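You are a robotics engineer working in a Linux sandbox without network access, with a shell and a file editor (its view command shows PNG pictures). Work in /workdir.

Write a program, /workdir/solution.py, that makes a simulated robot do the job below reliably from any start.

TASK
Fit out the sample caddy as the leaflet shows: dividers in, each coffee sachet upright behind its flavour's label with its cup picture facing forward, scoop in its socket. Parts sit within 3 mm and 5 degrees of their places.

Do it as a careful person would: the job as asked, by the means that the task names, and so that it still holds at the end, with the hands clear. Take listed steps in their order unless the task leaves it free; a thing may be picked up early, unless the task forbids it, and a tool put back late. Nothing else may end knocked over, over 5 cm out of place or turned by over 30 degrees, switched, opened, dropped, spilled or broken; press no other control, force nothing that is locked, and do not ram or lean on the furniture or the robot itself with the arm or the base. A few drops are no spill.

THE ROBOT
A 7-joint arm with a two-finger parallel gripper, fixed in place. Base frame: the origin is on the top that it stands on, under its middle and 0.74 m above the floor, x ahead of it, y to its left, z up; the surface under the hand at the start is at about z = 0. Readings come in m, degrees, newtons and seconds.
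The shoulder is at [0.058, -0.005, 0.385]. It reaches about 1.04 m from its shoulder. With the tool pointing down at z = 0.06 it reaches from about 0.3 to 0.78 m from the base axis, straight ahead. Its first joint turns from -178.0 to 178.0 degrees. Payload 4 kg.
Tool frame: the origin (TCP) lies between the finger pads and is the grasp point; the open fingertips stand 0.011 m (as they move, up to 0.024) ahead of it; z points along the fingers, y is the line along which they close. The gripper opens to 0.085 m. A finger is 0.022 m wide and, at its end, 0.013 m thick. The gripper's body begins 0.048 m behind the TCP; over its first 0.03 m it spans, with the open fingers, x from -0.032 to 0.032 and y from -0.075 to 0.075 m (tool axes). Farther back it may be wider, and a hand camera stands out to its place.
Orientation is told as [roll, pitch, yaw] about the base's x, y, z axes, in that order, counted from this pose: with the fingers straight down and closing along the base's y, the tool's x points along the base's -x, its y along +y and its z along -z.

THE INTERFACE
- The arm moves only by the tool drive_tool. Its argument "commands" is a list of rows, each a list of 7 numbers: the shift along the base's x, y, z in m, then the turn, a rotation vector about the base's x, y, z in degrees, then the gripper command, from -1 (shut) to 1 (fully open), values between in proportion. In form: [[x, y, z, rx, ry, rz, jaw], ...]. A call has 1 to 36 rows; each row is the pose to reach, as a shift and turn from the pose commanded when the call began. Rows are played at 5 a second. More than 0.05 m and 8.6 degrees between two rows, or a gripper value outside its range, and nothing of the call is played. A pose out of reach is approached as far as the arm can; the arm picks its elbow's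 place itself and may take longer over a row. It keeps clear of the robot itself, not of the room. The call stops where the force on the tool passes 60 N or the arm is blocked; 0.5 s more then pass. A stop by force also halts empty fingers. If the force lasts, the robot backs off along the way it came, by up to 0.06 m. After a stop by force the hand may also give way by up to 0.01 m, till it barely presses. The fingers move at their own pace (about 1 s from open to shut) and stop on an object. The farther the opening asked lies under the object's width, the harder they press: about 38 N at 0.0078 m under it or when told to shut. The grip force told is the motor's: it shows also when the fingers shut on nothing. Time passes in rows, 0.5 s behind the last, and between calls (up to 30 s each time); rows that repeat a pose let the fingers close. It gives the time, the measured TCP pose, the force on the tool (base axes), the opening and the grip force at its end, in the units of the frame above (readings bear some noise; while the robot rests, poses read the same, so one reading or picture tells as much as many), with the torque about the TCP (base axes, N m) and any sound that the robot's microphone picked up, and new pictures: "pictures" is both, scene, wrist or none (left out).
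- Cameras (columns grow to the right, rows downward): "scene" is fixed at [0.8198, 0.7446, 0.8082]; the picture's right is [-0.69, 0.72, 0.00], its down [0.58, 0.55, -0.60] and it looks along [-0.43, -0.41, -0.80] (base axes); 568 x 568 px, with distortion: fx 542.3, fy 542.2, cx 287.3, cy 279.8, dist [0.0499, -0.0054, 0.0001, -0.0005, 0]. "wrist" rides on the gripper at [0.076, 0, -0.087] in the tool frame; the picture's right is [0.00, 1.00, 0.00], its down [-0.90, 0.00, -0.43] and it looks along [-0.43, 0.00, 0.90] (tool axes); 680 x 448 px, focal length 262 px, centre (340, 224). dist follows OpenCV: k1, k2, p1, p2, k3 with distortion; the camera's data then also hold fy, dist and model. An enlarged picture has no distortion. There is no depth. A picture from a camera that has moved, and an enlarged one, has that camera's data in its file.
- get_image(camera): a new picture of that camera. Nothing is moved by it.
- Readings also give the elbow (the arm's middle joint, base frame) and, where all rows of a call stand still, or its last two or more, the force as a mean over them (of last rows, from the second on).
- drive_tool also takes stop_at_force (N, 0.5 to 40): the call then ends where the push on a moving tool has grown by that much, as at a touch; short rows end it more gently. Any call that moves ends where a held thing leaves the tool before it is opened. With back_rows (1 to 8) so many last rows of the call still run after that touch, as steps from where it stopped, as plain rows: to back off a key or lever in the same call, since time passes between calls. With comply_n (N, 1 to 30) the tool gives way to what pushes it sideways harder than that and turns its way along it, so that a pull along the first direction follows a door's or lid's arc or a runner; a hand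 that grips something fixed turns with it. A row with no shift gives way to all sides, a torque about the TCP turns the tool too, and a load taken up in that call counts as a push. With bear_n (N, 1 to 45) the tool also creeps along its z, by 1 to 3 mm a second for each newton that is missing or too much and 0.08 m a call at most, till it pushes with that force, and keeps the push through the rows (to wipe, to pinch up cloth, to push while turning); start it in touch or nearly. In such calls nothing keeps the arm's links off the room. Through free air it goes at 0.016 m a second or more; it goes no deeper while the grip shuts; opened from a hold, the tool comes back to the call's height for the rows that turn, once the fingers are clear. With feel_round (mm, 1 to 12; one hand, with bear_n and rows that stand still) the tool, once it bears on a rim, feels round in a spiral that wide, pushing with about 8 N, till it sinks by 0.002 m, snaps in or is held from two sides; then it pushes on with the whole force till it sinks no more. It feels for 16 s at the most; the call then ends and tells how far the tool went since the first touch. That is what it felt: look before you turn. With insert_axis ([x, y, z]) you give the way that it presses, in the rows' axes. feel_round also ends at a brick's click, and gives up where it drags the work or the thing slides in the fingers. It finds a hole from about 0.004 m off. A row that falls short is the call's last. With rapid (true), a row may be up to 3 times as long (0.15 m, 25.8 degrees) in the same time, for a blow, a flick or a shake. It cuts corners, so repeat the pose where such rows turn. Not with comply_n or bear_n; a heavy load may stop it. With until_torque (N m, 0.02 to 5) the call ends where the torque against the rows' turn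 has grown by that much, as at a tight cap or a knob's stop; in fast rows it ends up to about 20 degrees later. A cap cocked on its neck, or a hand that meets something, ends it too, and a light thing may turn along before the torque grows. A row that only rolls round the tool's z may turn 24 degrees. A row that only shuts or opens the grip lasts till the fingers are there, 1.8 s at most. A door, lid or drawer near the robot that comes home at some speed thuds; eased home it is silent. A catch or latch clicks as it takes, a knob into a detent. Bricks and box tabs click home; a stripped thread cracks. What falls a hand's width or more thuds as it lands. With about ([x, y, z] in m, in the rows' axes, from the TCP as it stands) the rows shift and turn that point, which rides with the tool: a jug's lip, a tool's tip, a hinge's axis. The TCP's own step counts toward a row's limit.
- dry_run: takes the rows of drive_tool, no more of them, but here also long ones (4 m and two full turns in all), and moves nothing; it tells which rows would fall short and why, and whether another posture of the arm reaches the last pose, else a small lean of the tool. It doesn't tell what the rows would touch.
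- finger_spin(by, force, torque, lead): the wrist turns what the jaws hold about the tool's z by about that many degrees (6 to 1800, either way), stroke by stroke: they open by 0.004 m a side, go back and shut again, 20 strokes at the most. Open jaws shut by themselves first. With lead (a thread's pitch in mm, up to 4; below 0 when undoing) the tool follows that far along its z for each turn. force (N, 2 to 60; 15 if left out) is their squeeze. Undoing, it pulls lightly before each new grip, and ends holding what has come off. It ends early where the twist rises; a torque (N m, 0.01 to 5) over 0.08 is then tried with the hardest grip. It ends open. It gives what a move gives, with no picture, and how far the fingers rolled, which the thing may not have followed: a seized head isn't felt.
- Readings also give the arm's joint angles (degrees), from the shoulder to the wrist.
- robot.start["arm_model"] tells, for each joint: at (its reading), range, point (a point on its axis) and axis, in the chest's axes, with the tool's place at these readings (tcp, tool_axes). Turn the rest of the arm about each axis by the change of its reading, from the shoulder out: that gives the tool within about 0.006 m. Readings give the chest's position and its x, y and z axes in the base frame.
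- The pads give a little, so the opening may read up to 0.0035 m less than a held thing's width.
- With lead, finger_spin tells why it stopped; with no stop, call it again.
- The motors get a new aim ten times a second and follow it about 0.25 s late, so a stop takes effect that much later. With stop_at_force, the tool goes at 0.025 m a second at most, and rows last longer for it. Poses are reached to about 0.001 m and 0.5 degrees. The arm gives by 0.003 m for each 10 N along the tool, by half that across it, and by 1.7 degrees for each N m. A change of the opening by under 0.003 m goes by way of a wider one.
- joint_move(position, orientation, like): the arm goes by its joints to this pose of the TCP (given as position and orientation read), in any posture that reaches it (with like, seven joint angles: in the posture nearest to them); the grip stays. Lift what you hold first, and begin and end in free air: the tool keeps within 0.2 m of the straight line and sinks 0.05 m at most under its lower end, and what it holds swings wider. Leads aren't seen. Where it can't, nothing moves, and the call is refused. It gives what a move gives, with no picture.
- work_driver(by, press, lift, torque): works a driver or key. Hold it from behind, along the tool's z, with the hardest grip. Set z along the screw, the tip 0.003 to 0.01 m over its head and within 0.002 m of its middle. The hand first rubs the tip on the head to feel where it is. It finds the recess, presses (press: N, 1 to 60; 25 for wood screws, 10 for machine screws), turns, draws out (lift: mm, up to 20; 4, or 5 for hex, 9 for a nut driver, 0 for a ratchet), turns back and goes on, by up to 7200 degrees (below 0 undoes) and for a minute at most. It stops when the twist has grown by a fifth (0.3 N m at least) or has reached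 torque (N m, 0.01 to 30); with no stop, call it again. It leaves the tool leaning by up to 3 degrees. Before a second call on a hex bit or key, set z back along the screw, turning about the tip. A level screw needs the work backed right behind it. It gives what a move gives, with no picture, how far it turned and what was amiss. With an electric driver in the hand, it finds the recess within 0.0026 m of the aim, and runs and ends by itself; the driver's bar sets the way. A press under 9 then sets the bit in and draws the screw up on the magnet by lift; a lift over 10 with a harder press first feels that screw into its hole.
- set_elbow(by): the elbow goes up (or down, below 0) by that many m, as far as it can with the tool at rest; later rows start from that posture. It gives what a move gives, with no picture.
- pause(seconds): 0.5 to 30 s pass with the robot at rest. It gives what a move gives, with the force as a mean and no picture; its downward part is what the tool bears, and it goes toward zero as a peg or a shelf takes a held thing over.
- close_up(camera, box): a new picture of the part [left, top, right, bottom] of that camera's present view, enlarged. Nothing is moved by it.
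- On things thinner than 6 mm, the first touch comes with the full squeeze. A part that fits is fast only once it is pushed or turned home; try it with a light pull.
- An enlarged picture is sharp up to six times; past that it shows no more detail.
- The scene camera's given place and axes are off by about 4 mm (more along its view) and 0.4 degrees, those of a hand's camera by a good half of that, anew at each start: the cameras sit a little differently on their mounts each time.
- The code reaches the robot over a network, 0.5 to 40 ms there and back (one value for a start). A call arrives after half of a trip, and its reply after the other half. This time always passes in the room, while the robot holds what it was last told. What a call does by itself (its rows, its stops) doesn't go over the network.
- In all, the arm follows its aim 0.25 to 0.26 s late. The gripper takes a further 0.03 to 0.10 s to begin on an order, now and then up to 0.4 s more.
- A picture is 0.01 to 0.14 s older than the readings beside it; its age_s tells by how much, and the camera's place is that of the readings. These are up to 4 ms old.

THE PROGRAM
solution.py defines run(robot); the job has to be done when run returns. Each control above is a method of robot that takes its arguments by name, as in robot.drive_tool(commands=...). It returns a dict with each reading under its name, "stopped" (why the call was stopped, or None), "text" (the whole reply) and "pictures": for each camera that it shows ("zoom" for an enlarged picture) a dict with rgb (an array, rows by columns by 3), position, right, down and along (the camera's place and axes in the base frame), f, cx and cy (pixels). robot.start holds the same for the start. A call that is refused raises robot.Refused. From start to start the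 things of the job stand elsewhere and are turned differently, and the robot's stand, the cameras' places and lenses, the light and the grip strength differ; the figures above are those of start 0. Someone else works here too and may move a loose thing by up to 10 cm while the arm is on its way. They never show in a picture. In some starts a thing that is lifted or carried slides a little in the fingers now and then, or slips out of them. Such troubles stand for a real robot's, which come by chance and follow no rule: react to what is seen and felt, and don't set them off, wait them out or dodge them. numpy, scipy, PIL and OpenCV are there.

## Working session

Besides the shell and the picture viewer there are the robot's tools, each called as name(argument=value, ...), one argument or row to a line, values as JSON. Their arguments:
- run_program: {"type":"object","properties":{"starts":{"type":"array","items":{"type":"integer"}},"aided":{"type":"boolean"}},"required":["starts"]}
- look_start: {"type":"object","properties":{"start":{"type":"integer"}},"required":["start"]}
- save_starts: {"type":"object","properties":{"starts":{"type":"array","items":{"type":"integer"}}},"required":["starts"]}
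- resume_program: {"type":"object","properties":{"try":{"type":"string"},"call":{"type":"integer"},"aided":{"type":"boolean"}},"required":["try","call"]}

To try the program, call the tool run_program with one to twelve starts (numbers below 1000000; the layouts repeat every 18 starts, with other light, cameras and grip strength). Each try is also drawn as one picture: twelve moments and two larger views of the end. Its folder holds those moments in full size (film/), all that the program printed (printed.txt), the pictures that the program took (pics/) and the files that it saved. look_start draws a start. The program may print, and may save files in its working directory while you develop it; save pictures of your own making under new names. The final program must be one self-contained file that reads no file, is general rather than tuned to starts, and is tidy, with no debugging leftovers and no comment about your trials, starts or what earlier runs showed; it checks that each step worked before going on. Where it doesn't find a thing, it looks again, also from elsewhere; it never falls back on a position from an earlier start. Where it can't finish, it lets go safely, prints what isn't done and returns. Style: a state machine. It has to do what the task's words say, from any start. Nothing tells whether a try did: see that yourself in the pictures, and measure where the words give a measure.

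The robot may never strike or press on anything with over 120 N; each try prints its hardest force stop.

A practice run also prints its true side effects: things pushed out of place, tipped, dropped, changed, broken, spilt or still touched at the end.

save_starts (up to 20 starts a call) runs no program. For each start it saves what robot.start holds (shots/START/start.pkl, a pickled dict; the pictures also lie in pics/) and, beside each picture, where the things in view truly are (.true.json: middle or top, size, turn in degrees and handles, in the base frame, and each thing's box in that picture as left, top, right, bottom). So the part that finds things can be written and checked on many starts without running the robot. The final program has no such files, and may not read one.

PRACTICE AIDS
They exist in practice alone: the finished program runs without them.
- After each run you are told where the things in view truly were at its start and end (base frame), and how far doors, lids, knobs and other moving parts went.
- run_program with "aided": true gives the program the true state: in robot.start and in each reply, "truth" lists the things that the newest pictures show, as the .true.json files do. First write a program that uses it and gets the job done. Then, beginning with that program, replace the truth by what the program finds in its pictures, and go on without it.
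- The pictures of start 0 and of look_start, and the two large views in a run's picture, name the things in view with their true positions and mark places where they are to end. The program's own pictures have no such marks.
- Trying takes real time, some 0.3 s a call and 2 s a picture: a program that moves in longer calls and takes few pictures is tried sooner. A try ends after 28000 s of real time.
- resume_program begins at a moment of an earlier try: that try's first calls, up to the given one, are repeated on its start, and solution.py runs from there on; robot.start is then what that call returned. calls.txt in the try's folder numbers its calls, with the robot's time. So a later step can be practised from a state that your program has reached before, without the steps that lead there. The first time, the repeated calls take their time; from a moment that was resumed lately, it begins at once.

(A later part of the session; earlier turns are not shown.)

```bash
cd /workdir && cat src/h_plan.py src/g_find.py
```

```text
# ---------------------------------------------------------------------------- planning

STAND = [((-110, -140, 0), (135, 225, 100)), ((-105, 120, 0), (-15, 210, 900)), ((5, -55, 0), (115, 55, 450))]


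def hand_points(opening):
    """Points on the outside of the fingers, the gripper, the camera and the wrist."""
    half, tip = opening / 2, tip_reach(opening)
    ring = turned(Z, np.arange(0, 360, 30))[:, :3, 0]
    finger = np.vstack([grid(span(-11, 11, 5.5), [half, half + 7], [tip]),
                        grid([-11, 0, 11], [half, half + 13], tip - np.array([6, 14, 22, 30])),
                        grid(span(-19, 19, 10), span(half + 4, half + 34, 10), [tip - 44]),
                        grid([-19, 19], [half + 19, half + 34], tip - np.array([53, 62]))])
    return np.vstack([finger, finger * [1, -1, 1], grid(span(-32, 32, 16), span(-75, 75, 13), [-48]),
                      grid([-32, 32], span(-75, 75, 19), [-63, -78]),
                      grid([58, 80, 100], [-22, 0, 22], [-120, -72]), grid([-68, 110], [-48, 0, 48], [-145, -185]),
                      *(48 * ring - back * Z for back in (105, 145, 210, 280, 350))])


class Room:
    """What is in the arm's way."""

    def __init__(self, board, mat=None, caddy=None, parts=()):
        self.board, self.mat = board, mat
        self.things = [(part.kind.solid, part.pose) for part in parts]
        if caddy is not None:
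            self.things.append((CADDY_WALLS, caddy))
        self.front_known = caddy is not None

    def clearance(self, poses, points):
        """For each pose, how near the points come to anything. The leaflet leans back behind the board,
        and beside the board there may be things lying on the table."""
        if len(poses) > 300:
            return np.concatenate([self.clearance(half, points) for half in np.array_split(poses, 2)])
        points = apply(poses, points)
        x, y, z = np.moveaxis((points - spot(self.board)) @ self.board[:3, :3], -1, 0)
        back = y if self.front_known else abs(y)
        leaflet = np.maximum((170 + 0.55 * z - back) / 1.14, z - 275)
        beside = np.maximum(np.minimum(BOARD_HALF[0] + 60 - abs(x), BOARD_HALF[1] + 90 - abs(y)), z - 90)
        gaps = np.min([leaflet, beside, z + 4, distance_to(STAND, np.eye(4), points)], axis=0)
        if self.mat is not None:
            cell = [np.int32(w / 2 + size / 2).clip(0, size - 1) for w, size in zip((x, y), self.mat.shape)]
            gaps = np.minimum(gaps, np.maximum(self.mat[cell[0], cell[1]], z - CLUTTER))
        for solid, T in self.things:
            near = (z < 150) & (norm(points - spot(T)) < 25 + norm(np.array(solid)).max())
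            gaps[near] = np.minimum(gaps[near], distance_to(solid, T, points[near]))
        return gaps.min(axis=-1)

    def places_for(self, arm, kind, rest):
        """Poses all round for a part that rests like this, on the widest stretches of bare mat in easy reach."""
        places = board_places(self.board, 10, -50)
        x, y = np.int32((apply(inverse(self.board), places)[:, :2] + BOARD_HALF) / 2).T
        width = np.min([self.mat[x, y], *(distance_to(*thing, places + 9 * Z) for thing in self.things)], axis=0)
        ease = np.minimum(width, 70) - abs(norm(places - arm.shoulder) - 640) / 8
        rest = moved(rest, spot(rest, kind.height / 2 * Z) * [-1, -1, 0])
        middles = peaks(pose(places), ease + 100, 70, 4)
        poses = (middles[:, None] @ turned(Z, np.arange(0, 360, 30)) @ rest).reshape(-1, 4, 4)
        on_board = (abs(apply(inverse(self.board) @ poses, kind.body)[..., :2]) < BOARD_HALF - 15).all(axis=(1, 2))
        return poses[on_board & (self.clearance(moved(poses, 10 * Z), kind.body) > 8)]


@dataclass
class Grasps:
    """Ways to grip a part."""
    tools: np.ndarray       # the tool's poses in the part's frame
    costs: np.ndarray
    opening: float
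    width: float


@dataclass
class Plan:
    """How to take a part and where to put it."""
    part: Part
    grasp: np.ndarray
    opening: float
    width: float
    target: np.ndarray      # the part's pose at the end
    cost: float
    final: bool = False     # whether the target is its seat


def pinches(kind):
    """Grasps across the thickness, at the top of a standing part."""
    yaw, lean = grid([0, 180], span(-45, 45, 3)).T
    tools = tool_pose((0, 0, 0), yaw, lean)
    ahead, slant = tools[:, :3, 2], np.radians(abs(lean))[:, None]
    if kind is SCOOP:
        return Grasps(moved(tools, BOWL + 9 * Y - 8 * ahead), abs(lean) / 2, 36, 18)
    # A sachet is held by its flat seal only: the wedge below it would squeeze out.
    bite = (9.5 - 11 * np.sin(slant)) / np.cos(slant) if kind in SACHETS else 10
    tools = moved(tools, (kind.height - 8) * Z + (bite - tip_reach(0)) * ahead)
    return Grasps(tools, abs(lean) / 2, 24, min(kind.size[1], 4))


def spans(part, heights, skews, opening, width, graze=0):
    """Grasps across the width of a lying part at these heights of it, with the fingertips well down beside it."""
    up, tip = np.sign(part.pose[2, 1]), tip_reach(width)
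    height, skew, yaw, lean = grid(heights, skews, [-90, 90], span(-60, 60, 7.5)).T
    touch = np.outer(11 * np.clip(lean / 45, -1, 1), X) + tip * Z
    tools = pose(np.outer(height, Z), -90 * up * X) @ tool_pose((0, 0, 0), yaw + skew, lean) @ pose(-touch)
    lowest = (up * apply(tools, grid([-11, 11], [0], [tip]))[..., 1]).min(axis=1)
    depth = np.minimum(apply(part.pose, np.outer(height, Z))[:, 2] - BOARD_TOP, 9)
    tools = moved(tools, np.outer(-up * (lowest + depth), Y))
    free = distance_to(part.kind.solid, np.eye(4), apply(tools, hand_points(width + 2))).min(axis=1) > -graze
    costs = abs(lean) / 4 + abs(skew) / 8 + abs(height - part.kind.height / 2) / 8
    return Grasps(tools[free], costs[free], opening, width)


def grips(part, standing_up):
    """The sets of grasps for a part, the surest first."""
    if upright(part.pose):
        return [pinches(part.kind)]
    if part.kind is not SCOOP:
        return [spans(part, (24, 34, 44), [0], 85, part.kind.length)] if part.kind.length < 80 else []
    by_handle = spans(part, span(6, 60, 3), [0], 22, 10)
    return [by_handle] if standing_up else [by_handle, spans(part, BOWL[2:], span(-40, 40, 10), 50, 36, graze=7)]


def hardship(arm, room, tools, opening):
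    """The cost of working at these tool poses: infinite where the arm can't, or where it would touch."""
    strain = np.max([arm.strain(T) for T in (tools, moved(tools, 70 * Z), tools @ pose(-35 * Z))], axis=0)
    cost = np.full(strain.shape, np.inf)
    able = (strain < 1) & (tools[..., 2, 2] < -0.45)
    if able.any():
        gap = np.min([room.clearance(tools[able] @ pose(-back * Z), hand_points(opening)) for back in (0, 18)], axis=0)
        cost[able] = np.where(gap > 0, 60 * strain[able] + 5 * np.maximum(4 - gap, 0), np.inf)
    return cost


def plans(arm, room, part, grasps, targets):
    """The best way to bring the part to each target that allows one, the cheapest first."""
    if not len(grasps.tools) or not len(targets):
        return []
    cost = grasps.costs + hardship(arm, room, part.pose @ grasps.tools, grasps.opening)
    tools, cost = grasps.tools[np.isfinite(cost)], cost[np.isfinite(cost)]
    if not len(tools):
        return []
    puts = targets[:, None] @ tools
    rolls = [arm.posture(T, 0)[3] for T in (part.pose @ tools, puts)]
    drop = part.kind.drop * upright(targets[0])
    cost = cost + hardship(arm, room, moved(puts, drop * Z), min(grasps.width + 10, 85))
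    cost += (abs(rolls[0] - arm.joints[6]) + abs(rolls[1] - rolls[0])) / 40
    found = [Plan(part, tools[costs.argmin()], grasps.opening, grasps.width, target, costs.min())
             for target, costs in zip(targets, cost) if costs.min() < np.inf]
    return sorted(found, key=lambda plan: plan.cost)


def viewpoint(arm, room, eyes, subject, yaws=range(0, 360, 15)):
    """An easy tool pose with the camera at or near one of the eyes, the first if it can be,
    and the subject in clear view."""
    options = grid(range(len(eyes)), [-40, 0, 40], [-40, 0, 40], [0, 30, 60], yaws, [-30, -20, -10, 0, 10])
    eye, offset, yaw, lean = options[:, 0].astype(int), options[:, 1:4], options[:, 4], options[:, 5]
    tools = tool_pose((0, 0, 0), yaw, lean)
    tools = moved(tools, np.asarray(eyes)[eye] + offset - spot(tools @ CAMERA))
    rays = apply(inverse(tools @ CAMERA), subject)
    across, down = np.degrees(np.arctan2(np.moveaxis(rays[..., :2], -1, 0), rays[..., 2]))
    cost = np.mean((across / 15) ** 2 + ((down + 14) / 5) ** 2, axis=1) + norm(offset * [1, 1, 0.4]) / 3
    cost += 12 * eye + 100 * arm.strain(tools) + abs(arm.posture(tools, arm.swivel)[3] - arm.joints[6]) / 15
    best = np.argsort(cost)[:300]
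    gap = room.clearance(tools[best], hand_points(arm.opening))
    return tools[best[np.argmin(cost[best] + 10 * np.maximum(15 - gap, 0))]]


def journey(arm, room, goal, points):
    """Poses from here to the goal: up, across as low as is clear, and down."""
    options = []
    for height in span(min(arm.at[2], goal[2, 3]), 400, 20):
        start, end = (moved(T, max(height - T[2, 3], 0) * Z) for T in (arm.pose, goal))
        across = arm.route(start, end)
        gap = room.clearance(np.concatenate([[start], arm.route(start, end, 15)]), points).min()
        legs = [arm.route(arm.pose, start), across, arm.route(end, goal)]
        options.append((min(gap, 12), -height, [T for leg, moves in zip(legs, (
            height > arm.at[2], True, height > goal[2, 3])) if moves for T in leg]))
        if gap >= 12:
            break
    return max(options, key=lambda option: option[:2])[2]


# ---------------------------------------------------------------------------- finding things

WORKSPACE = grid(span(-300, 1000, 20), span(-1000, 1000, 20), [BOARD_TOP])


def upright(T):
    return T[2, 2] > 0.94


def search(look, tone, anchor, clear, rest, places, views, turns):
    """Poses, and their scores, of a thing that rests on the mat with its anchor over one of the places.
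    Only places are tried where the anchor has this tone and a ring of the radius clear hasn't."""
    rest = moved(rest, spot(rest, anchor) * [-1, -1, 0])
    centre = spot(rest, anchor)
    ring = centre + clear * turned(Z, np.arange(0, 360, 45))[:, :3, 0]
    likely = np.subtract(*(score(marks(tone, at), pose(places), views, 4) for at in (centre, ring)))
    best = np.argsort(-likely)[:12000 // len(turns) + 400]
    poses = (pose(places[best])[:, None] @ turned(Z, turns) @ rest).reshape(-1, 4, 4)
    return poses, score(look[::2], poses, views, 5)


def board_places(board, step, margin):
    half = BOARD_HALF + margin
    return apply(board, grid(span(-half[0], half[0], step), span(-half[1], half[1], step), [0]))


def fit_board(views):
    """How surely the pictures show the mat, and its pose. It has to take in the green, and its edges have to show."""
    def green(points, scale):
        return WORKSPACE[score(marks(MAT, points), pose(WORKSPACE), views, scale) > 0.2]

    def taken_in(poses):
        return np.array([np.all(abs(apply(T, seen)[:, :2]) < BOARD_HALF + 10, axis=1).sum() for T in inverse(poses)])

    seen, middles = green((0, 0, 0), 4), green(grid([-60, 0, 60], [-60, 0, 60], [0]), 30)
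    poses = (pose(middles[::1 + len(middles) // 500])[:, None] @ turned(Z, np.arange(0, 180, 6))).reshape(-1, 4, 4)
    counts = taken_in(poses)
    if not counts.any():
        return 0, None
    poses = poses[counts > 0.85 * counts.max()]
    poses = np.array([refine(BOARD_LOOK, T, views, (12, 12, 0, 0, 0, 3), (16, 8, 4))
                      for T in peaks(poses, score(BOARD_LOOK, poses, views, 24, 0.6) + 1e-9, 40, 4)])
    values = score(BOARD_LOOK, poses, views, 6, 0.6) * (taken_in(poses) / counts.max()) ** 6
    return values.max(), poses[values.argmax()]


def find_board(views):
    """The pose of the mat, or None. The light isn't known yet, so several colour balances are tried."""
    found = [(0.07, None)]
    for reddest in (-0.08, -0.14, -0.2):
        for view in views:
            view.balance(colour_gain([view], WORKSPACE, reddest))
        found.append(fit_board(views))
    return max(found, key=lambda pair: pair[0])[1]


def find_caddy(board, views):
    """The caddy's pose to a few mm, or None."""
    found = search(CADDY_LOOK, WOOD, (146, 0, SOCKET_TOP), 30, np.eye(4), board_places(board, 4, 40), views,
                   np.arange(0, 360, 3))
    found = [refine(CADDY_LOOK, T @ turned(Z, turn), views, (5, 5, 0, 0, 0, 3), (5, 3))
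             for T in peaks(*found, 20, 3) for turn in (0, 180)]
    values = score(CADDY_LOOK, np.array(found).reshape(-1, 4, 4), views, 3) if found else np.zeros(1)
    return found[values.argmax()] if values.max() > 0.1 else None


def rim_edges(caddy, view, reach, slant):
    """Where the caddy's rim meets the mat in a view, at no more than this slant: points, pixels and normals."""
    points, out = apply(caddy, CADDY_RIM[:, :3]), CADDY_RIM[:, 3:6] @ caddy[:3, :3].T
    pixel, ahead, outer = (np.stack(view.pixels(points + step)[:2], -1) for step in (0, np.cross(Z, out), out))
    normal = unit(ahead - pixel)[:, ::-1] * [1, -1]
    normal *= np.sign(dot(normal, outer - pixel))[:, None]
    steps = span(-1, 1, 0.04) * (reach * np.median(norm(outer - pixel)) + 3)
    u, v = np.moveaxis(pixel[:, None] + steps[:, None] * normal[:, None], -1, 0)
    redness = np.nan_to_num(view.colours(u, v) @ [1, -0.8, 0])
    fall = -gaussian_filter1d(redness, 0.8 / (steps[1] - steps[0]), axis=1, order=1)
    sharp = np.maximum(fall - 0.6 * fall.max(axis=1, keepdims=True), 0) + 1e-9
    pixel = pixel + normal * (sharp @ steps / sharp.sum(axis=1))[:, None]
    inner, outer = (view.likeness(tone, *(pixel + side * normal).T) for tone, side in ((WOOD, -2), (MAT, 2.5)))
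    across = angle_between(view.eye - points, out) - 90
    clear = (inner > 0.5) & (outer > 0.5) & (across > 0) & (across < slant)
    return CADDY_RIM[clear, :3], pixel[clear], normal[clear]


def fit_rim(caddy, mount, views, free_mount):
    """Fit the caddy's pose to its rim in the pictures, and if asked the camera's place on the hand.
    Returns both and the number of rim points that agree."""
    doubt = np.array([3, 3, 1, *[1] * 3, *[0.1] * 3] if free_mount else [1, 1, 0.4])

    def poses(x):
        return caddy @ pose((*x[:2], 0), x[2] * Z), mount @ pose(x[3:6], x[6:]) if free_mount else mount

    def misfit(x):
        placed, mounted = poses(x)
        errors = [0.5 * x / doubt]
        for view, (points, pixel, normal) in zip(views, edges):
            u, v, _ = view.project(apply(inverse(view.told @ mounted) @ placed, points))
            errors.append(dot(np.column_stack([u, v]) - pixel, normal))
        return np.concatenate(errors)

    x = np.zeros(len(doubt))
    for reach in (4, 2, 1):
        for view in views:
            view.place(poses(x)[1])
        edges = [rim_edges(poses(x)[0], view, reach, 90 if free_mount else 33) for view in views]
        x = least_squares(misfit, x, loss="cauchy", f_scale=0.3 * reach, max_nfev=20).x
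    return *poses(x), np.count_nonzero(abs(misfit(x)[len(x):]) < 0.7)


def caddy_gone(caddy, views):
    """Whether the pictures show that the caddy's rim isn't there."""
    _, contrast, shown = np.ravel(evidence(CADDY_RIM, caddy[None], views, 3))
    return shown > 0.15 and contrast < 0.2


def read_labels(caddy, views):
    """The kind of sachet that belongs to each column, or None if the labels aren't clear."""
    def support(kind, x):
        label = marks(kind.tone, grid(x + span(-24, 24, 6), [-44.3], [22, 30, 38]), face=-Y)
        return score(label, caddy[None], views, 1)[0]

    table = np.array([[support(kind, x) for kind in SACHETS] for x in COLUMNS])
    order = table.argmax(axis=1)
    return [SACHETS[k] for k in order] if len(set(order)) == 3 and table.max(axis=1).min() > 0.15 else None


def distance_to(solid, T, points):
    """Signed distance from the points to the boxes of a thing at the pose T."""
    local = (points - spot(T)) @ T[:3, :3]
    outside = [np.maximum(low - local, local - high) for low, high in solid]
    return np.min([norm(np.maximum(d, 0)) + np.minimum(d.max(axis=-1), 0) for d in outside], axis=0)


def find_parts(kind, places, views, standing, taken, count):
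    """The likeliest poses of parts of this kind, away from the things in taken."""
    anchor = (0, 0, kind.height - (18 if kind.tone == WOOD and not standing else 6))
    turns = np.arange(0, 180 if kind.reversible and standing else 360, min(700 // kind.length, 15))
    for solid, T in taken:
        places = places[distance_to(solid, T, places + Z * (30 if standing else 3)) > 6]
    poses, values = map(np.concatenate, zip(*(search(kind.look, kind.tone, anchor, 45, rest, places, views, turns)
                                              for rest in kind.rests(standing))))
    found, anchors = [], spot(poses, anchor)
    while len(found) < count and values.max() > 0.01:
        best = values.argmax()
        starts = poses[best] @ turned(Z, [0, 180] if standing and not kind.reversible else [0])
        found.append(max((settle(kind, T, views, 4) for T in starts), key=lambda T: quality(kind, T, views)))
        values[(distance_to(kind.solid, found[-1], anchors) < 12) | (norm(anchors - anchors[best]) < 12)] = 0
    return found


def quality(kind, T, views):
    """How surely the pictures show this part at T."""
    return score(kind.look, T[None], views, 2)[0] / kind.usual[0]


def settle(kind, T, views, reach):
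    """The pose near T that fits the pictures best, for a part that stays on the mat."""
    turn, long = 100 / (max(kind.length, 50) - 20), (max(kind.length / 40, 1), 1, 1, 1, 1, 1)
    free = np.array((1, 1, 0, 0, 0, turn) if upright(T) else (1, 0, 1, 0, turn, 0))
    for spread, scales in ((reach, (4, 2)), (reach / 4, (2, 1))):
        T = refine(kind.look, T, views, spread * free * long, scales)
    return polish(kind.look, T, views, free * (2.5, 1.5, 1.5, 1.5, 1.5, 1.5))


def seen_at(kind, seat, views):
    """The pose of such a part that the pictures show at this seat in the caddy, the right way round, or None."""
    near = seat @ pose(grid(span(-3, 3, 1.5), span(-3, 3, 0.6), [0]))
    right, wrong = (score(kind.crest, near @ turned(Z, turn), views, 1.5) for turn in (0, 180))
    if right.max() > 0.45 * kind.usual[1] and (kind.reversible or right.max() > wrong.max()):
        return polish(kind.crest, near[right.argmax()], views, (2.5, 1.5, 0, 0, 0, 3))
    return None


def lettering(T, view):
    """The pattern of light and dark on the front of a sachet at T."""
    light = np.nan_to_num(view.colours(*view.pixels(apply(T, LETTERING))[:2]).sum(axis=-1))
    return unit(light - light.mean(axis=-1, keepdims=True))


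def offset_by_lettering(T, view, pattern):
    """How far along its width a sachet stands from T, or None. Its side edges don't show against its like."""
    shifts = span(-7, 7, 0.25)
    match = lettering(T @ pose(grid(shifts, span(-0.6, 0.6, 0.3), [0])), view) @ pattern
    match = match.reshape(len(shifts), -1).max(axis=1)
    return shifts[match.argmax()] if match.max() > 0.6 else None


def overlap(part, other):
    return distance_to(other.kind.solid, other.pose, apply(part.pose, part.kind.body)).clip(-1, 4).mean() < 3.3


def surest(guesses, wanted):
    """The best of the rated parts: no more of a kind than wanted, and no two in one place."""
    found = []
    for value, part in sorted(guesses, key=lambda guess: -guess[0]):
        room = wanted[part.kind] - sum(other.kind is part.kind for _, other in found)
        if value > 0.4 and room and not any(overlap(part, other) for _, other in found):
            found.append((value, part))
    return found


def find_loose(wanted, board, caddy, views):
    """Parts of the wanted kinds (a Counter). Those not surely seen standing are also sought lying."""
    guesses = []
    if wanted[SCOOP]:
        in_socket = max(caddy @ pose(SOCKET) @ turned(Z, np.arange(0, 360, 10)), key=lambda T: quality(SCOOP, T, views))
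        guesses.append((quality(SCOOP, in_socket, views), Part(SCOOP, in_socket)))
    for standing, margin in ((True, 0), (False, 30)):
        for group in ([LONG], SACHETS, [SHORT], [SCOOP]):
            sure = [part for value, part in surest(guesses, wanted) if value > 0.65]
            taken = [(CADDY_SOLID, caddy)] + [(part.kind.solid, part.pose) for part in sure]
            for kind, count in (wanted - Counter(part.kind for part in sure)).items():
                if kind in group:
                    guesses += [(quality(kind, T, views), Part(kind, T)) for T in
                                find_parts(kind, board_places(board, 3, margin), views, standing, taken, count + 2)]
    return [part for _, part in surest(guesses, wanted)]


def open_mat(board, views, parts):
    """A map of the board in cells of 2 mm: the distance to whatever covers the mat, these parts aside."""
    places = board_places(board, 2, 0).reshape(-1, int(np.ceil(BOARD_HALF[1])) + 1, 3)
    seen = [np.nan_to_num(view.likeness(MAT, *view.pixels(places)[:2])) for view in views]
    known = np.ones(places.shape[:2], np.uint8)
    known[2:-2, 2:-2] = 0
    for corners in (lump for part in parts for lump in part.lumps()):
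        cells = (apply(inverse(board), corners)[:, :2] + BOARD_HALF) / 2
        cv2.fillConvexPoly(known, cv2.convexHull(np.int32(cells[:, ::-1].round())), 1)
    bare = (np.max(seen, axis=0) > 0.5) | cv2.dilate(known, np.ones((3, 3)))
    return 2 * cv2.distanceTransform(bare, cv2.DIST_L2, 5) - 1
```

```bash
cd /workdir && cat src/a_geo.py src/c_view.py src/d_match.py src/f_shapes.py
```

```text
"""Fit out the sample caddy: dividers, sachets behind their labels, scoop.

Lengths are in mm and angles in degrees. A pose is a 4 x 4 matrix in the base frame.
The frame of a part has its origin in the middle of its foot, x along it, y from its
front to its back and z up.
"""
from collections import Counter
from copy import copy
from dataclasses import dataclass, replace
from enum import Enum, auto
from itertools import cycle, islice

import cv2
import numpy as np
from scipy.ndimage import gaussian_filter1d
from scipy.optimize import least_squares
from scipy.spatial.transform import Rotation

# ---------------------------------------------------------------------------- geometry

X, Y, Z = np.eye(3)


def pose(at=(0, 0, 0), turn=(0, 0, 0)):
    """Poses from positions and rotation vectors; both may be stacked."""
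    at, turn = np.broadcast_arrays(np.asarray(at, float), np.asarray(turn, float))
    T = np.zeros(at.shape[:-1] + (4, 4))
    R = Rotation.from_rotvec(np.radians(turn.reshape(-1, 3))).as_matrix()
    T[..., :3, :3], T[..., :3, 3], T[..., 3, 3] = R.reshape(at.shape + (3,)), at, 1
    return T


def turned(axis, angle):
    return pose(turn=np.multiply.outer(angle, axis))


def inverse(T):
    return np.linalg.inv(T)


def apply(T, points):
    return np.asarray(points, float) @ np.swapaxes(T[..., :3, :3], -1, -2) + T[..., None, :3, 3]


def spot(T, point=(0, 0, 0)):
    return T[..., :3, :3] @ np.asarray(point, float) + T[..., :3, 3]


def turn_of(T):
    return Rotation.from_matrix(T[..., :3, :3]).as_rotvec(degrees=True)


def norm(v):
    return np.linalg.norm(v, axis=-1)


def unit(v):
    return v / np.maximum(norm(v), 1e-9)[..., None]


def dot(a, b):
    return (a * b).sum(-1)


def wrap(angle, period=360):
    return (angle + period / 2) % period - period / 2


def heading(v):
    return np.degrees(np.arctan2(v[..., 1], v[..., 0]))


def angle_about(axis, a, b):
    return np.degrees(np.arctan2(dot(axis, np.cross(a, b)), dot(a, b) - dot(a, axis) * dot(b, axis)))


def angle_between(a, b):
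    return np.degrees(np.arccos(np.clip(dot(unit(a), unit(b)), -1, 1)))


def grid(*axes):
    return np.stack(np.meshgrid(*axes, indexing="ij"), -1).reshape(-1, len(axes)).astype(float)


def span(low, high, step):
    return np.linspace(low, high, int(np.ceil(abs(high - low) / step)) + 1)


# ---------------------------------------------------------------------------- pictures

MAT, WOOD, PAPER, ORANGE, BROWN, BLUE, LIT = range(7)
MAT_COLOUR = np.array([96.0, 124.0, 100.0])     # every picture is balanced to this


def ramp(value, zero, one):
    return np.clip((value - zero) / (one - zero), 0, 1)


def chroma(rgb):
    """How red and how yellow the pixels are, whatever their brightness."""
    red, green, blue = np.moveaxis(np.log(rgb + 8), -1, 0)
    return red - green, green - blue


def tones(rgb):
    """For each material, how much each pixel looks like it (1) or like the bare mat instead (below 0)."""
    red, yellow = chroma(rgb)
    light = rgb[..., 0]
    mat = ramp(red, -0.06, -0.16) * ramp(yellow, 0.02, 0.14) * ramp(yellow, 0.55, 0.4)
    ruddy = ramp(red, 0.02, 0.11) * ramp(red - yellow / 2, 0.01, 0.09) * ramp(light, 200, 150) * ramp(yellow, 0.7, 0.55)
    dusky = ramp(red, -0.06, 0.04) * ramp(light, 135, 95) * ramp(yellow, 0.08, 0.16) * ramp(yellow, 0.46, 0.36)
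    materials = [ramp(red, 0.02, 0.12) * ramp(yellow, 0.1, 0.2) * ramp(yellow, 0.85, 0.7),
                 ramp(red, -0.12, -0.04) * ramp(red, 0.15, 0.08) * ramp(yellow, 0.52, 0.38) * ramp(light, 90, 140),
                 ramp(red, 0.22, 0.34) * ramp(yellow, 0.52, 0.78),
                 np.maximum(ruddy, dusky),
                 ramp(red, -0.05, -0.2) * ramp(yellow, 0.1, -0.08),
                 ramp(light, 60, 260)]
    return [mat] + [material - 0.6 * mat for material in materials]


class View:
    """A picture with the place of the camera that took it."""

    def __init__(self, picture):
        self.rgb = cv2.GaussianBlur(np.uint8(picture["rgb"]), (0, 0), 0.6)
        axes = np.column_stack([picture[name] for name in ("right", "down", "along")])
        self.told = pose(1000 * np.asarray(picture["position"]), turn_of(axes))
        self.focal = picture["f"], picture.get("fy", picture["f"])
        self.centre = picture["cx"] - 0.5, picture["cy"] - 0.5
        self.lens = picture.get("dist")
        self.place(np.eye(4))
        self.balance(np.ones(3))
        self.clear = np.full(self.rgb.shape[:2], 255, np.uint8)

    def without(self, lumps):
        """The same view, blind where these convex lumps are."""
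        view = copy(self)
        view.clear = self.clear.copy()
        for corners in lumps:
            outline = np.stack(self.pixels(corners)[:2], -1)
            cv2.fillConvexPoly(view.clear, cv2.convexHull(outline.astype(np.int32)), 0)
        return view

    def place(self, mount):
        """Correct the camera's pose by the error of its mount."""
        self.pose = self.told @ mount
        self.eye = spot(self.pose)

    def balance(self, gain):
        self.gain, self.maps = gain.astype(np.float32), {}

    def project(self, local):
        depth = np.maximum(local[..., 2], 1)
        x, y = local[..., 0] / depth, local[..., 1] / depth
        if self.lens is not None:
            square = np.minimum(x * x + y * y, 1)
            bulge = 1 + square * (self.lens[0] + square * (self.lens[1] + square * self.lens[4]))
            x, y = x * bulge, y * bulge
        return self.centre[0] + self.focal[0] * x, self.centre[1] + self.focal[1] * y, depth

    def pixels(self, points):
        return self.project((points - self.eye) @ self.pose[:3, :3])

    def colours(self, u, v):
        """Balanced colours at these pixels; NaN where nothing of the room is seen."""
        return np.where(lookup(self.clear, u, v)[..., None] == 255, lookup(self.rgb * self.gain, u, v), np.nan)

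    def tone_maps(self, level):
        """The tones as bytes, blurred twice as much at each level."""
        if level not in self.maps:
            self.maps[level] = np.uint8([cv2.GaussianBlur(m, (0, 0), 2 ** (level - 1)) for m in self.tone_maps(0)]
                                        if level else 100.5 + 100 * np.array(tones(self.rgb * self.gain)))
        return self.maps[level]

    def likeness(self, tone, u, v, blur=0):
        """How much these pixels look like the given materials; NaN where nothing is seen."""
        maps, (height, width) = self.tone_maps(int(np.round(np.log2(max(blur, 0.5)))) + 1), self.clear.shape
        values = lookup(maps.reshape(-1, width), u, v + height * tone) * np.float32(0.01) - 1
        return np.where(lookup(self.clear, u, v) == 255, values, np.float32("nan"))


def lookup(image, u, v):
    """The image's values between its pixels; 0 outside it."""
    maps = np.zeros((2, 1 + u.size // 1000, 1000), np.float32)
    maps.reshape(2, -1)[:, :u.size] = u.ravel(), v.ravel()
    values = cv2.remap(image, *maps.clip(-9, 9999), cv2.INTER_LINEAR)
    return values.reshape(maps[0].size, -1)[:u.size].reshape(u.shape + image.shape[2:])


def colour_gain(views, points, reddest=-0.08):
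    """The factors that give the mat, seen at some of these points, its true colour."""
    seen = np.vstack([view.colours(*view.pixels(points)[:2]) / view.gain for view in views])
    red, yellow = chroma(seen)
    green = (red < reddest) & (yellow > 0) & (yellow < 0.5)
    return MAT_COLOUR / np.median(seen[green], axis=0) if green.sum() > 50 else np.ones(3)


# ---------------------------------------------------------------------------- matching

RANDOM = np.random.default_rng(0)


def marks(tone, at, out=(0, 0, 0), face=(0, 0, 0), depth=9, telling=False):
    """Rows that describe a thing's look: points of one material. Where out is given, the
    material ends that way, and lasts for depth the other way. Where face is given, the
    point shows only from that side. The points of each material have to match as a group,
    and so do the telling points."""
    at = np.atleast_2d(at)
    columns = (at, 3), (out, 3), (face, 3), (depth, 1), (tone, 1), (-1 if telling else tone, 1)
    return np.column_stack([np.broadcast_to(values, (len(at), n)) for values, n in columns]).astype(np.float32)


def evidence(look, poses, views, scale):
    """Per pose: how well the materials match, how clear their edges are, and how many views show it.
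    Views count the more the more steeply they look down, as less is hidden from them."""
    at, out, face, depth, tone = look[:, :3], look[:, 3:6], look[:, 6:9], look[:, 9:10], look[:, 10]
    edge = out.any(axis=1)
    points = np.vstack([at - out * np.minimum(scale, depth), (at + out * scale)[edge]])
    tone = np.concatenate([tone, tone[edge]])
    steep = np.array([unit(view.eye - spot(poses))[:, 2] ** 4 for view in views], np.float32)
    groups = (look[:, 11:] == np.unique(look[:, 11])).astype(np.float32)
    match, shown = np.zeros((2, len(poses), groups.shape[1]))
    contrast, edges = np.zeros((2, len(poses)))
    for view, worth in zip(views, ramp(steep / steep.max(axis=0), 0.2, 1)):
        if not worth.any():
            continue
        local = (inverse(view.pose) @ poses[worth > 0]).astype(np.float32)
        u, v, distance = view.project(points @ local[:, :3, :3].transpose(0, 2, 1) + local[:, None, :3, 3])
        like = view.likeness(tone, u, v, 0.5 * scale * view.focal[0] / max(distance[:, 0].mean(), 80))
        eye = -((local[:, None, :3, 3] @ local[:, :3, :3])[:, 0] + at.mean(axis=0))
        weight = np.where(face.any(axis=1), ramp(unit(eye) @ face.T, 0.08, 0.25), 1) * worth[worth > 0, None]
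        inside = like[:, :len(look)]
        step = inside[:, edge] - like[:, len(look):]
        match[worth > 0] += np.nan_to_num(inside * weight) @ groups
        shown[worth > 0] += (np.isfinite(inside) * weight) @ groups
        contrast[worth > 0] += np.nansum(step * weight[:, edge], axis=1)
        edges[worth > 0] += np.sum(np.isfinite(step) * weight[:, edge], axis=1)
    match = np.prod(np.maximum((match + 0.05) / (shown + 0.1), 0.01), axis=1) ** (1 / groups.shape[1])
    return match, contrast / (edges + 1e-6), shown.sum(axis=1) / len(look)


def score(look, poses, views, scale, least=0):
    """How well the pictures bear out each of the poses; 0 where they show less of the look than least."""
    batches = np.array_split(poses, 1 + len(poses) * len(look) // 300000)
    match, contrast, shown = np.hstack([evidence(look, batch, views, scale) for batch in batches])
    if look[:, 3:6].any():
        match = match ** 2 * (contrast + 0.03)
    return match * shown / (shown + 0.3) * (shown >= least)


def displaced(look, T, steps):
    """Poses shifted along and turned about the thing's own axes, which pass through the middle of its look."""
    pivot = look[:, :3].mean(axis=0)
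    return T @ pose(pivot + steps[..., :3], steps[..., 3:]) @ pose(-pivot)


def refine(look, start, views, spread, scales):
    """The best pose near start. spread tells how far to search along and about the thing's axes."""
    reach = np.array(spread, float)
    mean, cover = np.zeros(6), np.diag(reach ** 2)
    for scale in scales:
        for _ in range(3):
            steps = RANDOM.multivariate_normal(mean, cover, 40 * np.count_nonzero(reach))
            steps[0] = mean
            best = steps[np.argsort(-score(look, displaced(look, start, steps), views, scale))[:len(steps) // 8]]
            cover = (best - mean).T @ (best - mean) / len(best) + np.diag((reach * scale / 60) ** 2)
            mean = best.mean(axis=0)
    return displaced(look, start, mean)


def polish(look, T, views, spread):
    """Move the pose to the middle of the score's peak, one axis at a time."""
    for reach in [*np.diag(spread)[np.flatnonzero(spread)]] * 2:
        steps = np.outer(span(-1, 1, 0.06), reach)
        values = score(look, displaced(look, T, steps), views, 1.5)
        weights = np.maximum(values - values.max() + 0.3 * np.ptp(values), 0) + 1e-12
        T = displaced(look, T, weights @ steps / weights.sum())
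    return T


def peaks(poses, values, apart, count):
    """The best poses, no two of them nearer than apart."""
    found, values = [], values.copy()
    while len(found) < count and values.max(initial=0) > 0:
        found.append(poses[values.argmax()])
        values[norm(spot(poses) - spot(found[-1])) < apart] = 0
    return np.reshape(found, (-1, 4, 4))


# ---------------------------------------------------------------------------- the things

def rim_look(tone, x, y, z, step):
    """The edges of a level rectangle with these ranges of x and y."""
    return np.vstack([look for k, side in enumerate((-1, 1)) for look in (
        marks(tone, grid(span(x[0] + 4, x[1] - 4, step), [y[k]], [z]), side * Y),
        marks(tone, grid([x[k]], span(y[0] + 4, y[1] - 4, step / 2), [z]), side * X))])


def divider_look(tone, length, slots, slot_heights):
    half = length / 2
    along = span(-half + 5, half - 5, length / 12)
    look = [marks(tone, grid(along, [0], [32, 46]))]
    for side in (-1, 1):
        look += [marks(WOOD, grid(along, [2 * side], [56]), unit(side * Y + Z), depth=3),
                 marks(WOOD, grid(along[::2], [2 * side], [0]), unit(side * Y - Z), depth=3),
                 marks(WOOD, grid([half * side], [0], span(20, 55, 5)), side * X),
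                 marks(WOOD, grid(np.array(slots) - 2.5 * side, [0], slot_heights), side * X)]
    return np.vstack(look)


def on_face(side, xs, heights):
    """Points on a sachet's front (-1) or back (1)."""
    points = grid(xs, [side], heights)
    points[:, 1] *= np.interp(points[:, 2], (20, 58, 86), (8.8, 5.8, 0.8)) * np.sqrt(1 - (points[:, 0] / 35) ** 2)
    return points


def sachet_look(tone):
    along = span(-30, 30, 7.5)
    look = [marks(tone, on_face(-1, along[1:-1], [63, 81]), face=-Y, telling=True),
            marks(PAPER, on_face(1, along[2:-2], [62, 69, 76]), face=Y, telling=True)]
    for side in (-1, 1):
        look += [marks(tone, on_face(side, along[::2], [94]), face=side * Y),
                 marks(PAPER, on_face(side, [-22, 22], [35, 50]), face=side * Y),
                 marks(tone, grid(along, [0], [100]), unit(Z - side * Y), side * Y),
                 marks(tone, grid([34 * side], [0], span(62, 97, 5)), side * X, depth=3.5),
                 marks(PAPER, grid([34 * side], [0], [20, 35, 50]), side * X),
                 marks(PAPER, grid(along, [0], [100]), side * Y, depth=0),
                 marks(PAPER, grid([34 * side], [-0.3, 0, 0.3], [100]), side * X)]
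    return np.vstack(look)


def scoop_look():
    def circle(count):
        return turned(Y, np.arange(count) * 360 / count)[:, :3, 0]

    dome = np.vstack([circle(count) * np.cos(up) + Y * np.sin(up)
                      for count, up in ((20, 0), (16, 0.4), (12, 0.8), (8, 1.2), (1, np.pi / 2))])
    around = np.tile(circle(8)[:, [0, 2, 1]], (5, 1))
    handle = 5 * around + np.outer(np.repeat(span(4, 68, 16), 8), Z)
    return np.vstack([marks(WOOD, BOWL + 18 * dome, dome), marks(WOOD, BOWL + 17 * circle(20), -Y),
                      marks(WOOD, handle, around, depth=5), marks(WOOD, grid([-2, 0, 2], [0], [0]), -Z),
                      marks(WOOD, grid([0], [0], span(10, 100, 10)))])


def crest_look(tone, length):
    """The top edge of a divider, which is what tells it from the caddy's own wood."""
    along = span(-length / 2 + 6, length / 2 - 6, length / 20)
    return np.vstack([marks(tone, grid(along, [2 * side], [56]), side * Y, depth=2) for side in (-1, 1)])


@dataclass(eq=False)
class Kind:
    """A sort of part."""
    name: str
    size: tuple
    tone: int
    look: np.ndarray
    usual: tuple            # the scores of its look on the mat and of its crest in the caddy
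    lying: tuple            # tilt and lift of the part on its back and on its front
    crest: np.ndarray = None        # what shows of it in the caddy
    solid: list = None      # boxes that enclose it, as (low corner, high corner)
    reversible: bool = False
    drop: float = 0         # it may be let go this far above its seat

    def __post_init__(self):
        self.length, thickness, self.height = self.size
        corner = np.array([self.length / 2, thickness / 2, 0])
        self.solid = self.solid or [(-corner, corner + self.height * Z)]
        self.crest = self.look[self.look[:, 2] > 58] if self.crest is None else self.crest
        self.body = np.vstack([grid(*(span(a, b, 12) for a, b in zip(*box))) for box in self.solid])

    def rests(self, standing):
        if standing:
            return [np.eye(4)]
        return [pose(lift * Z, tilt * X) for tilt, lift in self.lying[self.reversible:]]


BOWL = np.array([0.0, -6.0, 91.0])      # the middle of the scoop's rim
FLAT = ((-90, 2), (90, 2))
LONG = Kind("long divider", (229, 4, 56), WOOD, divider_look(WOOD, 229, (-38, 38), (35, 43, 51)), (0.4, 0.14),
            FLAT, crest_look(LIT, 229), reversible=True)
SHORT = Kind("short divider", (73, 4, 56), BROWN, divider_look(BROWN, 73, (-13, 13), (5, 13, 21)), (0.22, 0.22),
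             FLAT, crest_look(BROWN, 73), reversible=True, drop=20)
POUCH = [((-34, -9, 0), (34, 9, 58)), ((-34, -5, 58), (34, 5, 78)), ((-34, -3, 78), (34, 3, 100))]
SACHETS = [Kind(f"{flavour} sachet", (68, 18, 100), tone, sachet_look(tone), (0.18, 0.14),
                ((-92, 9.5), (92, 9.5)), solid=POUCH)
           for flavour, tone in (("medium roast", ORANGE), ("chocolate", BROWN), ("vanilla nut", BLUE))]
LETTERING = on_face(-1, span(-31, 31, 1), span(64, 96, 2))
SCOOP = Kind("scoop", (36, 18, 109), WOOD, scoop_look(), (0.32, 0.2), ((-85.6, 5), (89.2, 5)),
             solid=[((-5, -5, 0), (5, 5, 75)), ((-18, -6, 73), (18, 12, 109))], drop=8)

BOARD_HALF = np.array([357.5, 157.5])
BOARD_TOP = 8
RACK, CLUTTER = 22, 30      # the heights of the racks' cleats and of the tallest fitting on the mat
BOARD_LOOK = np.vstack([rim_look(MAT, BOARD_HALF[0] * np.array([-1, 1]), BOARD_HALF[1] * np.array([-1, 1]), 0, 50),
                        marks(MAT, grid(span(-300, 300, 150), [-100, 0, 100], [0]))])

# The caddy's origin is on the mat, under the middle of its box; the labels face -y.
FLOOR, RIM, SOCKET_TOP = 6, 51, 42
CADDY_RIM = rim_look(WOOD, (-121, 121), (-44, 44), RIM, 5)
CADDY_LOOK = np.vstack([CADDY_RIM[::3], rim_look(WOOD, (121, 153), (-16, 16), SOCKET_TOP, 8),
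                        marks(WOOD, grid([-90, -30, 30, 90, 126, 148], [-11, 11], [SOCKET_TOP]))])
CADDY_SOLID = [((-121, -44, 0), (121, 44, RIM)), ((121, -16, 0), (153, 16, SOCKET_TOP))]
CADDY_WALLS = [((-121, -44, 0), (121, -37, RIM)), ((-121, 37, 0), (121, 44, RIM)), ((-121, -44, 0), (121, 44, FLOOR)),
               ((-121, -44, 0), (-112, 44, RIM)), ((112, -44, 0), (121, 44, RIM)), CADDY_SOLID[1]]
COLUMNS, ROWS = (-76, 0, 76), (26, 0, -26)
SOCKET = (137, 0, FLOOR)


@dataclass(eq=False)
class Part:
    kind: Kind
    pose: np.ndarray

    def lumps(self):
        """The corners of each of its boxes."""
        return [apply(self.pose, grid(*zip(*box))) for box in self.kind.solid]


@dataclass(eq=False)
class Job:
    """One step of the leaflet: a kind of part and its seat in the caddy."""
    kind: Kind
    seat: np.ndarray
    where: str
    done: bool = False
    tries: int = 0


def leaflet_steps(labels):
    jobs = [Job(LONG, pose((0, y, FLOOR)), where) for y, where in ((13, "back grooves"), (-13, "front grooves"))]
    jobs += [Job(SHORT, pose((x, 0, FLOOR), 90 * Z), where) for x, where in ((-38, "left slots"), (38, "right slots"))]
    jobs += [Job(kind, pose((x, y, FLOOR)), f"{row} row") for y, row in zip(ROWS, ("back", "middle", "front"))
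             for x, kind in zip(COLUMNS, labels)]
    return jobs + [Job(SCOOP, pose(SOCKET), "socket")]
```

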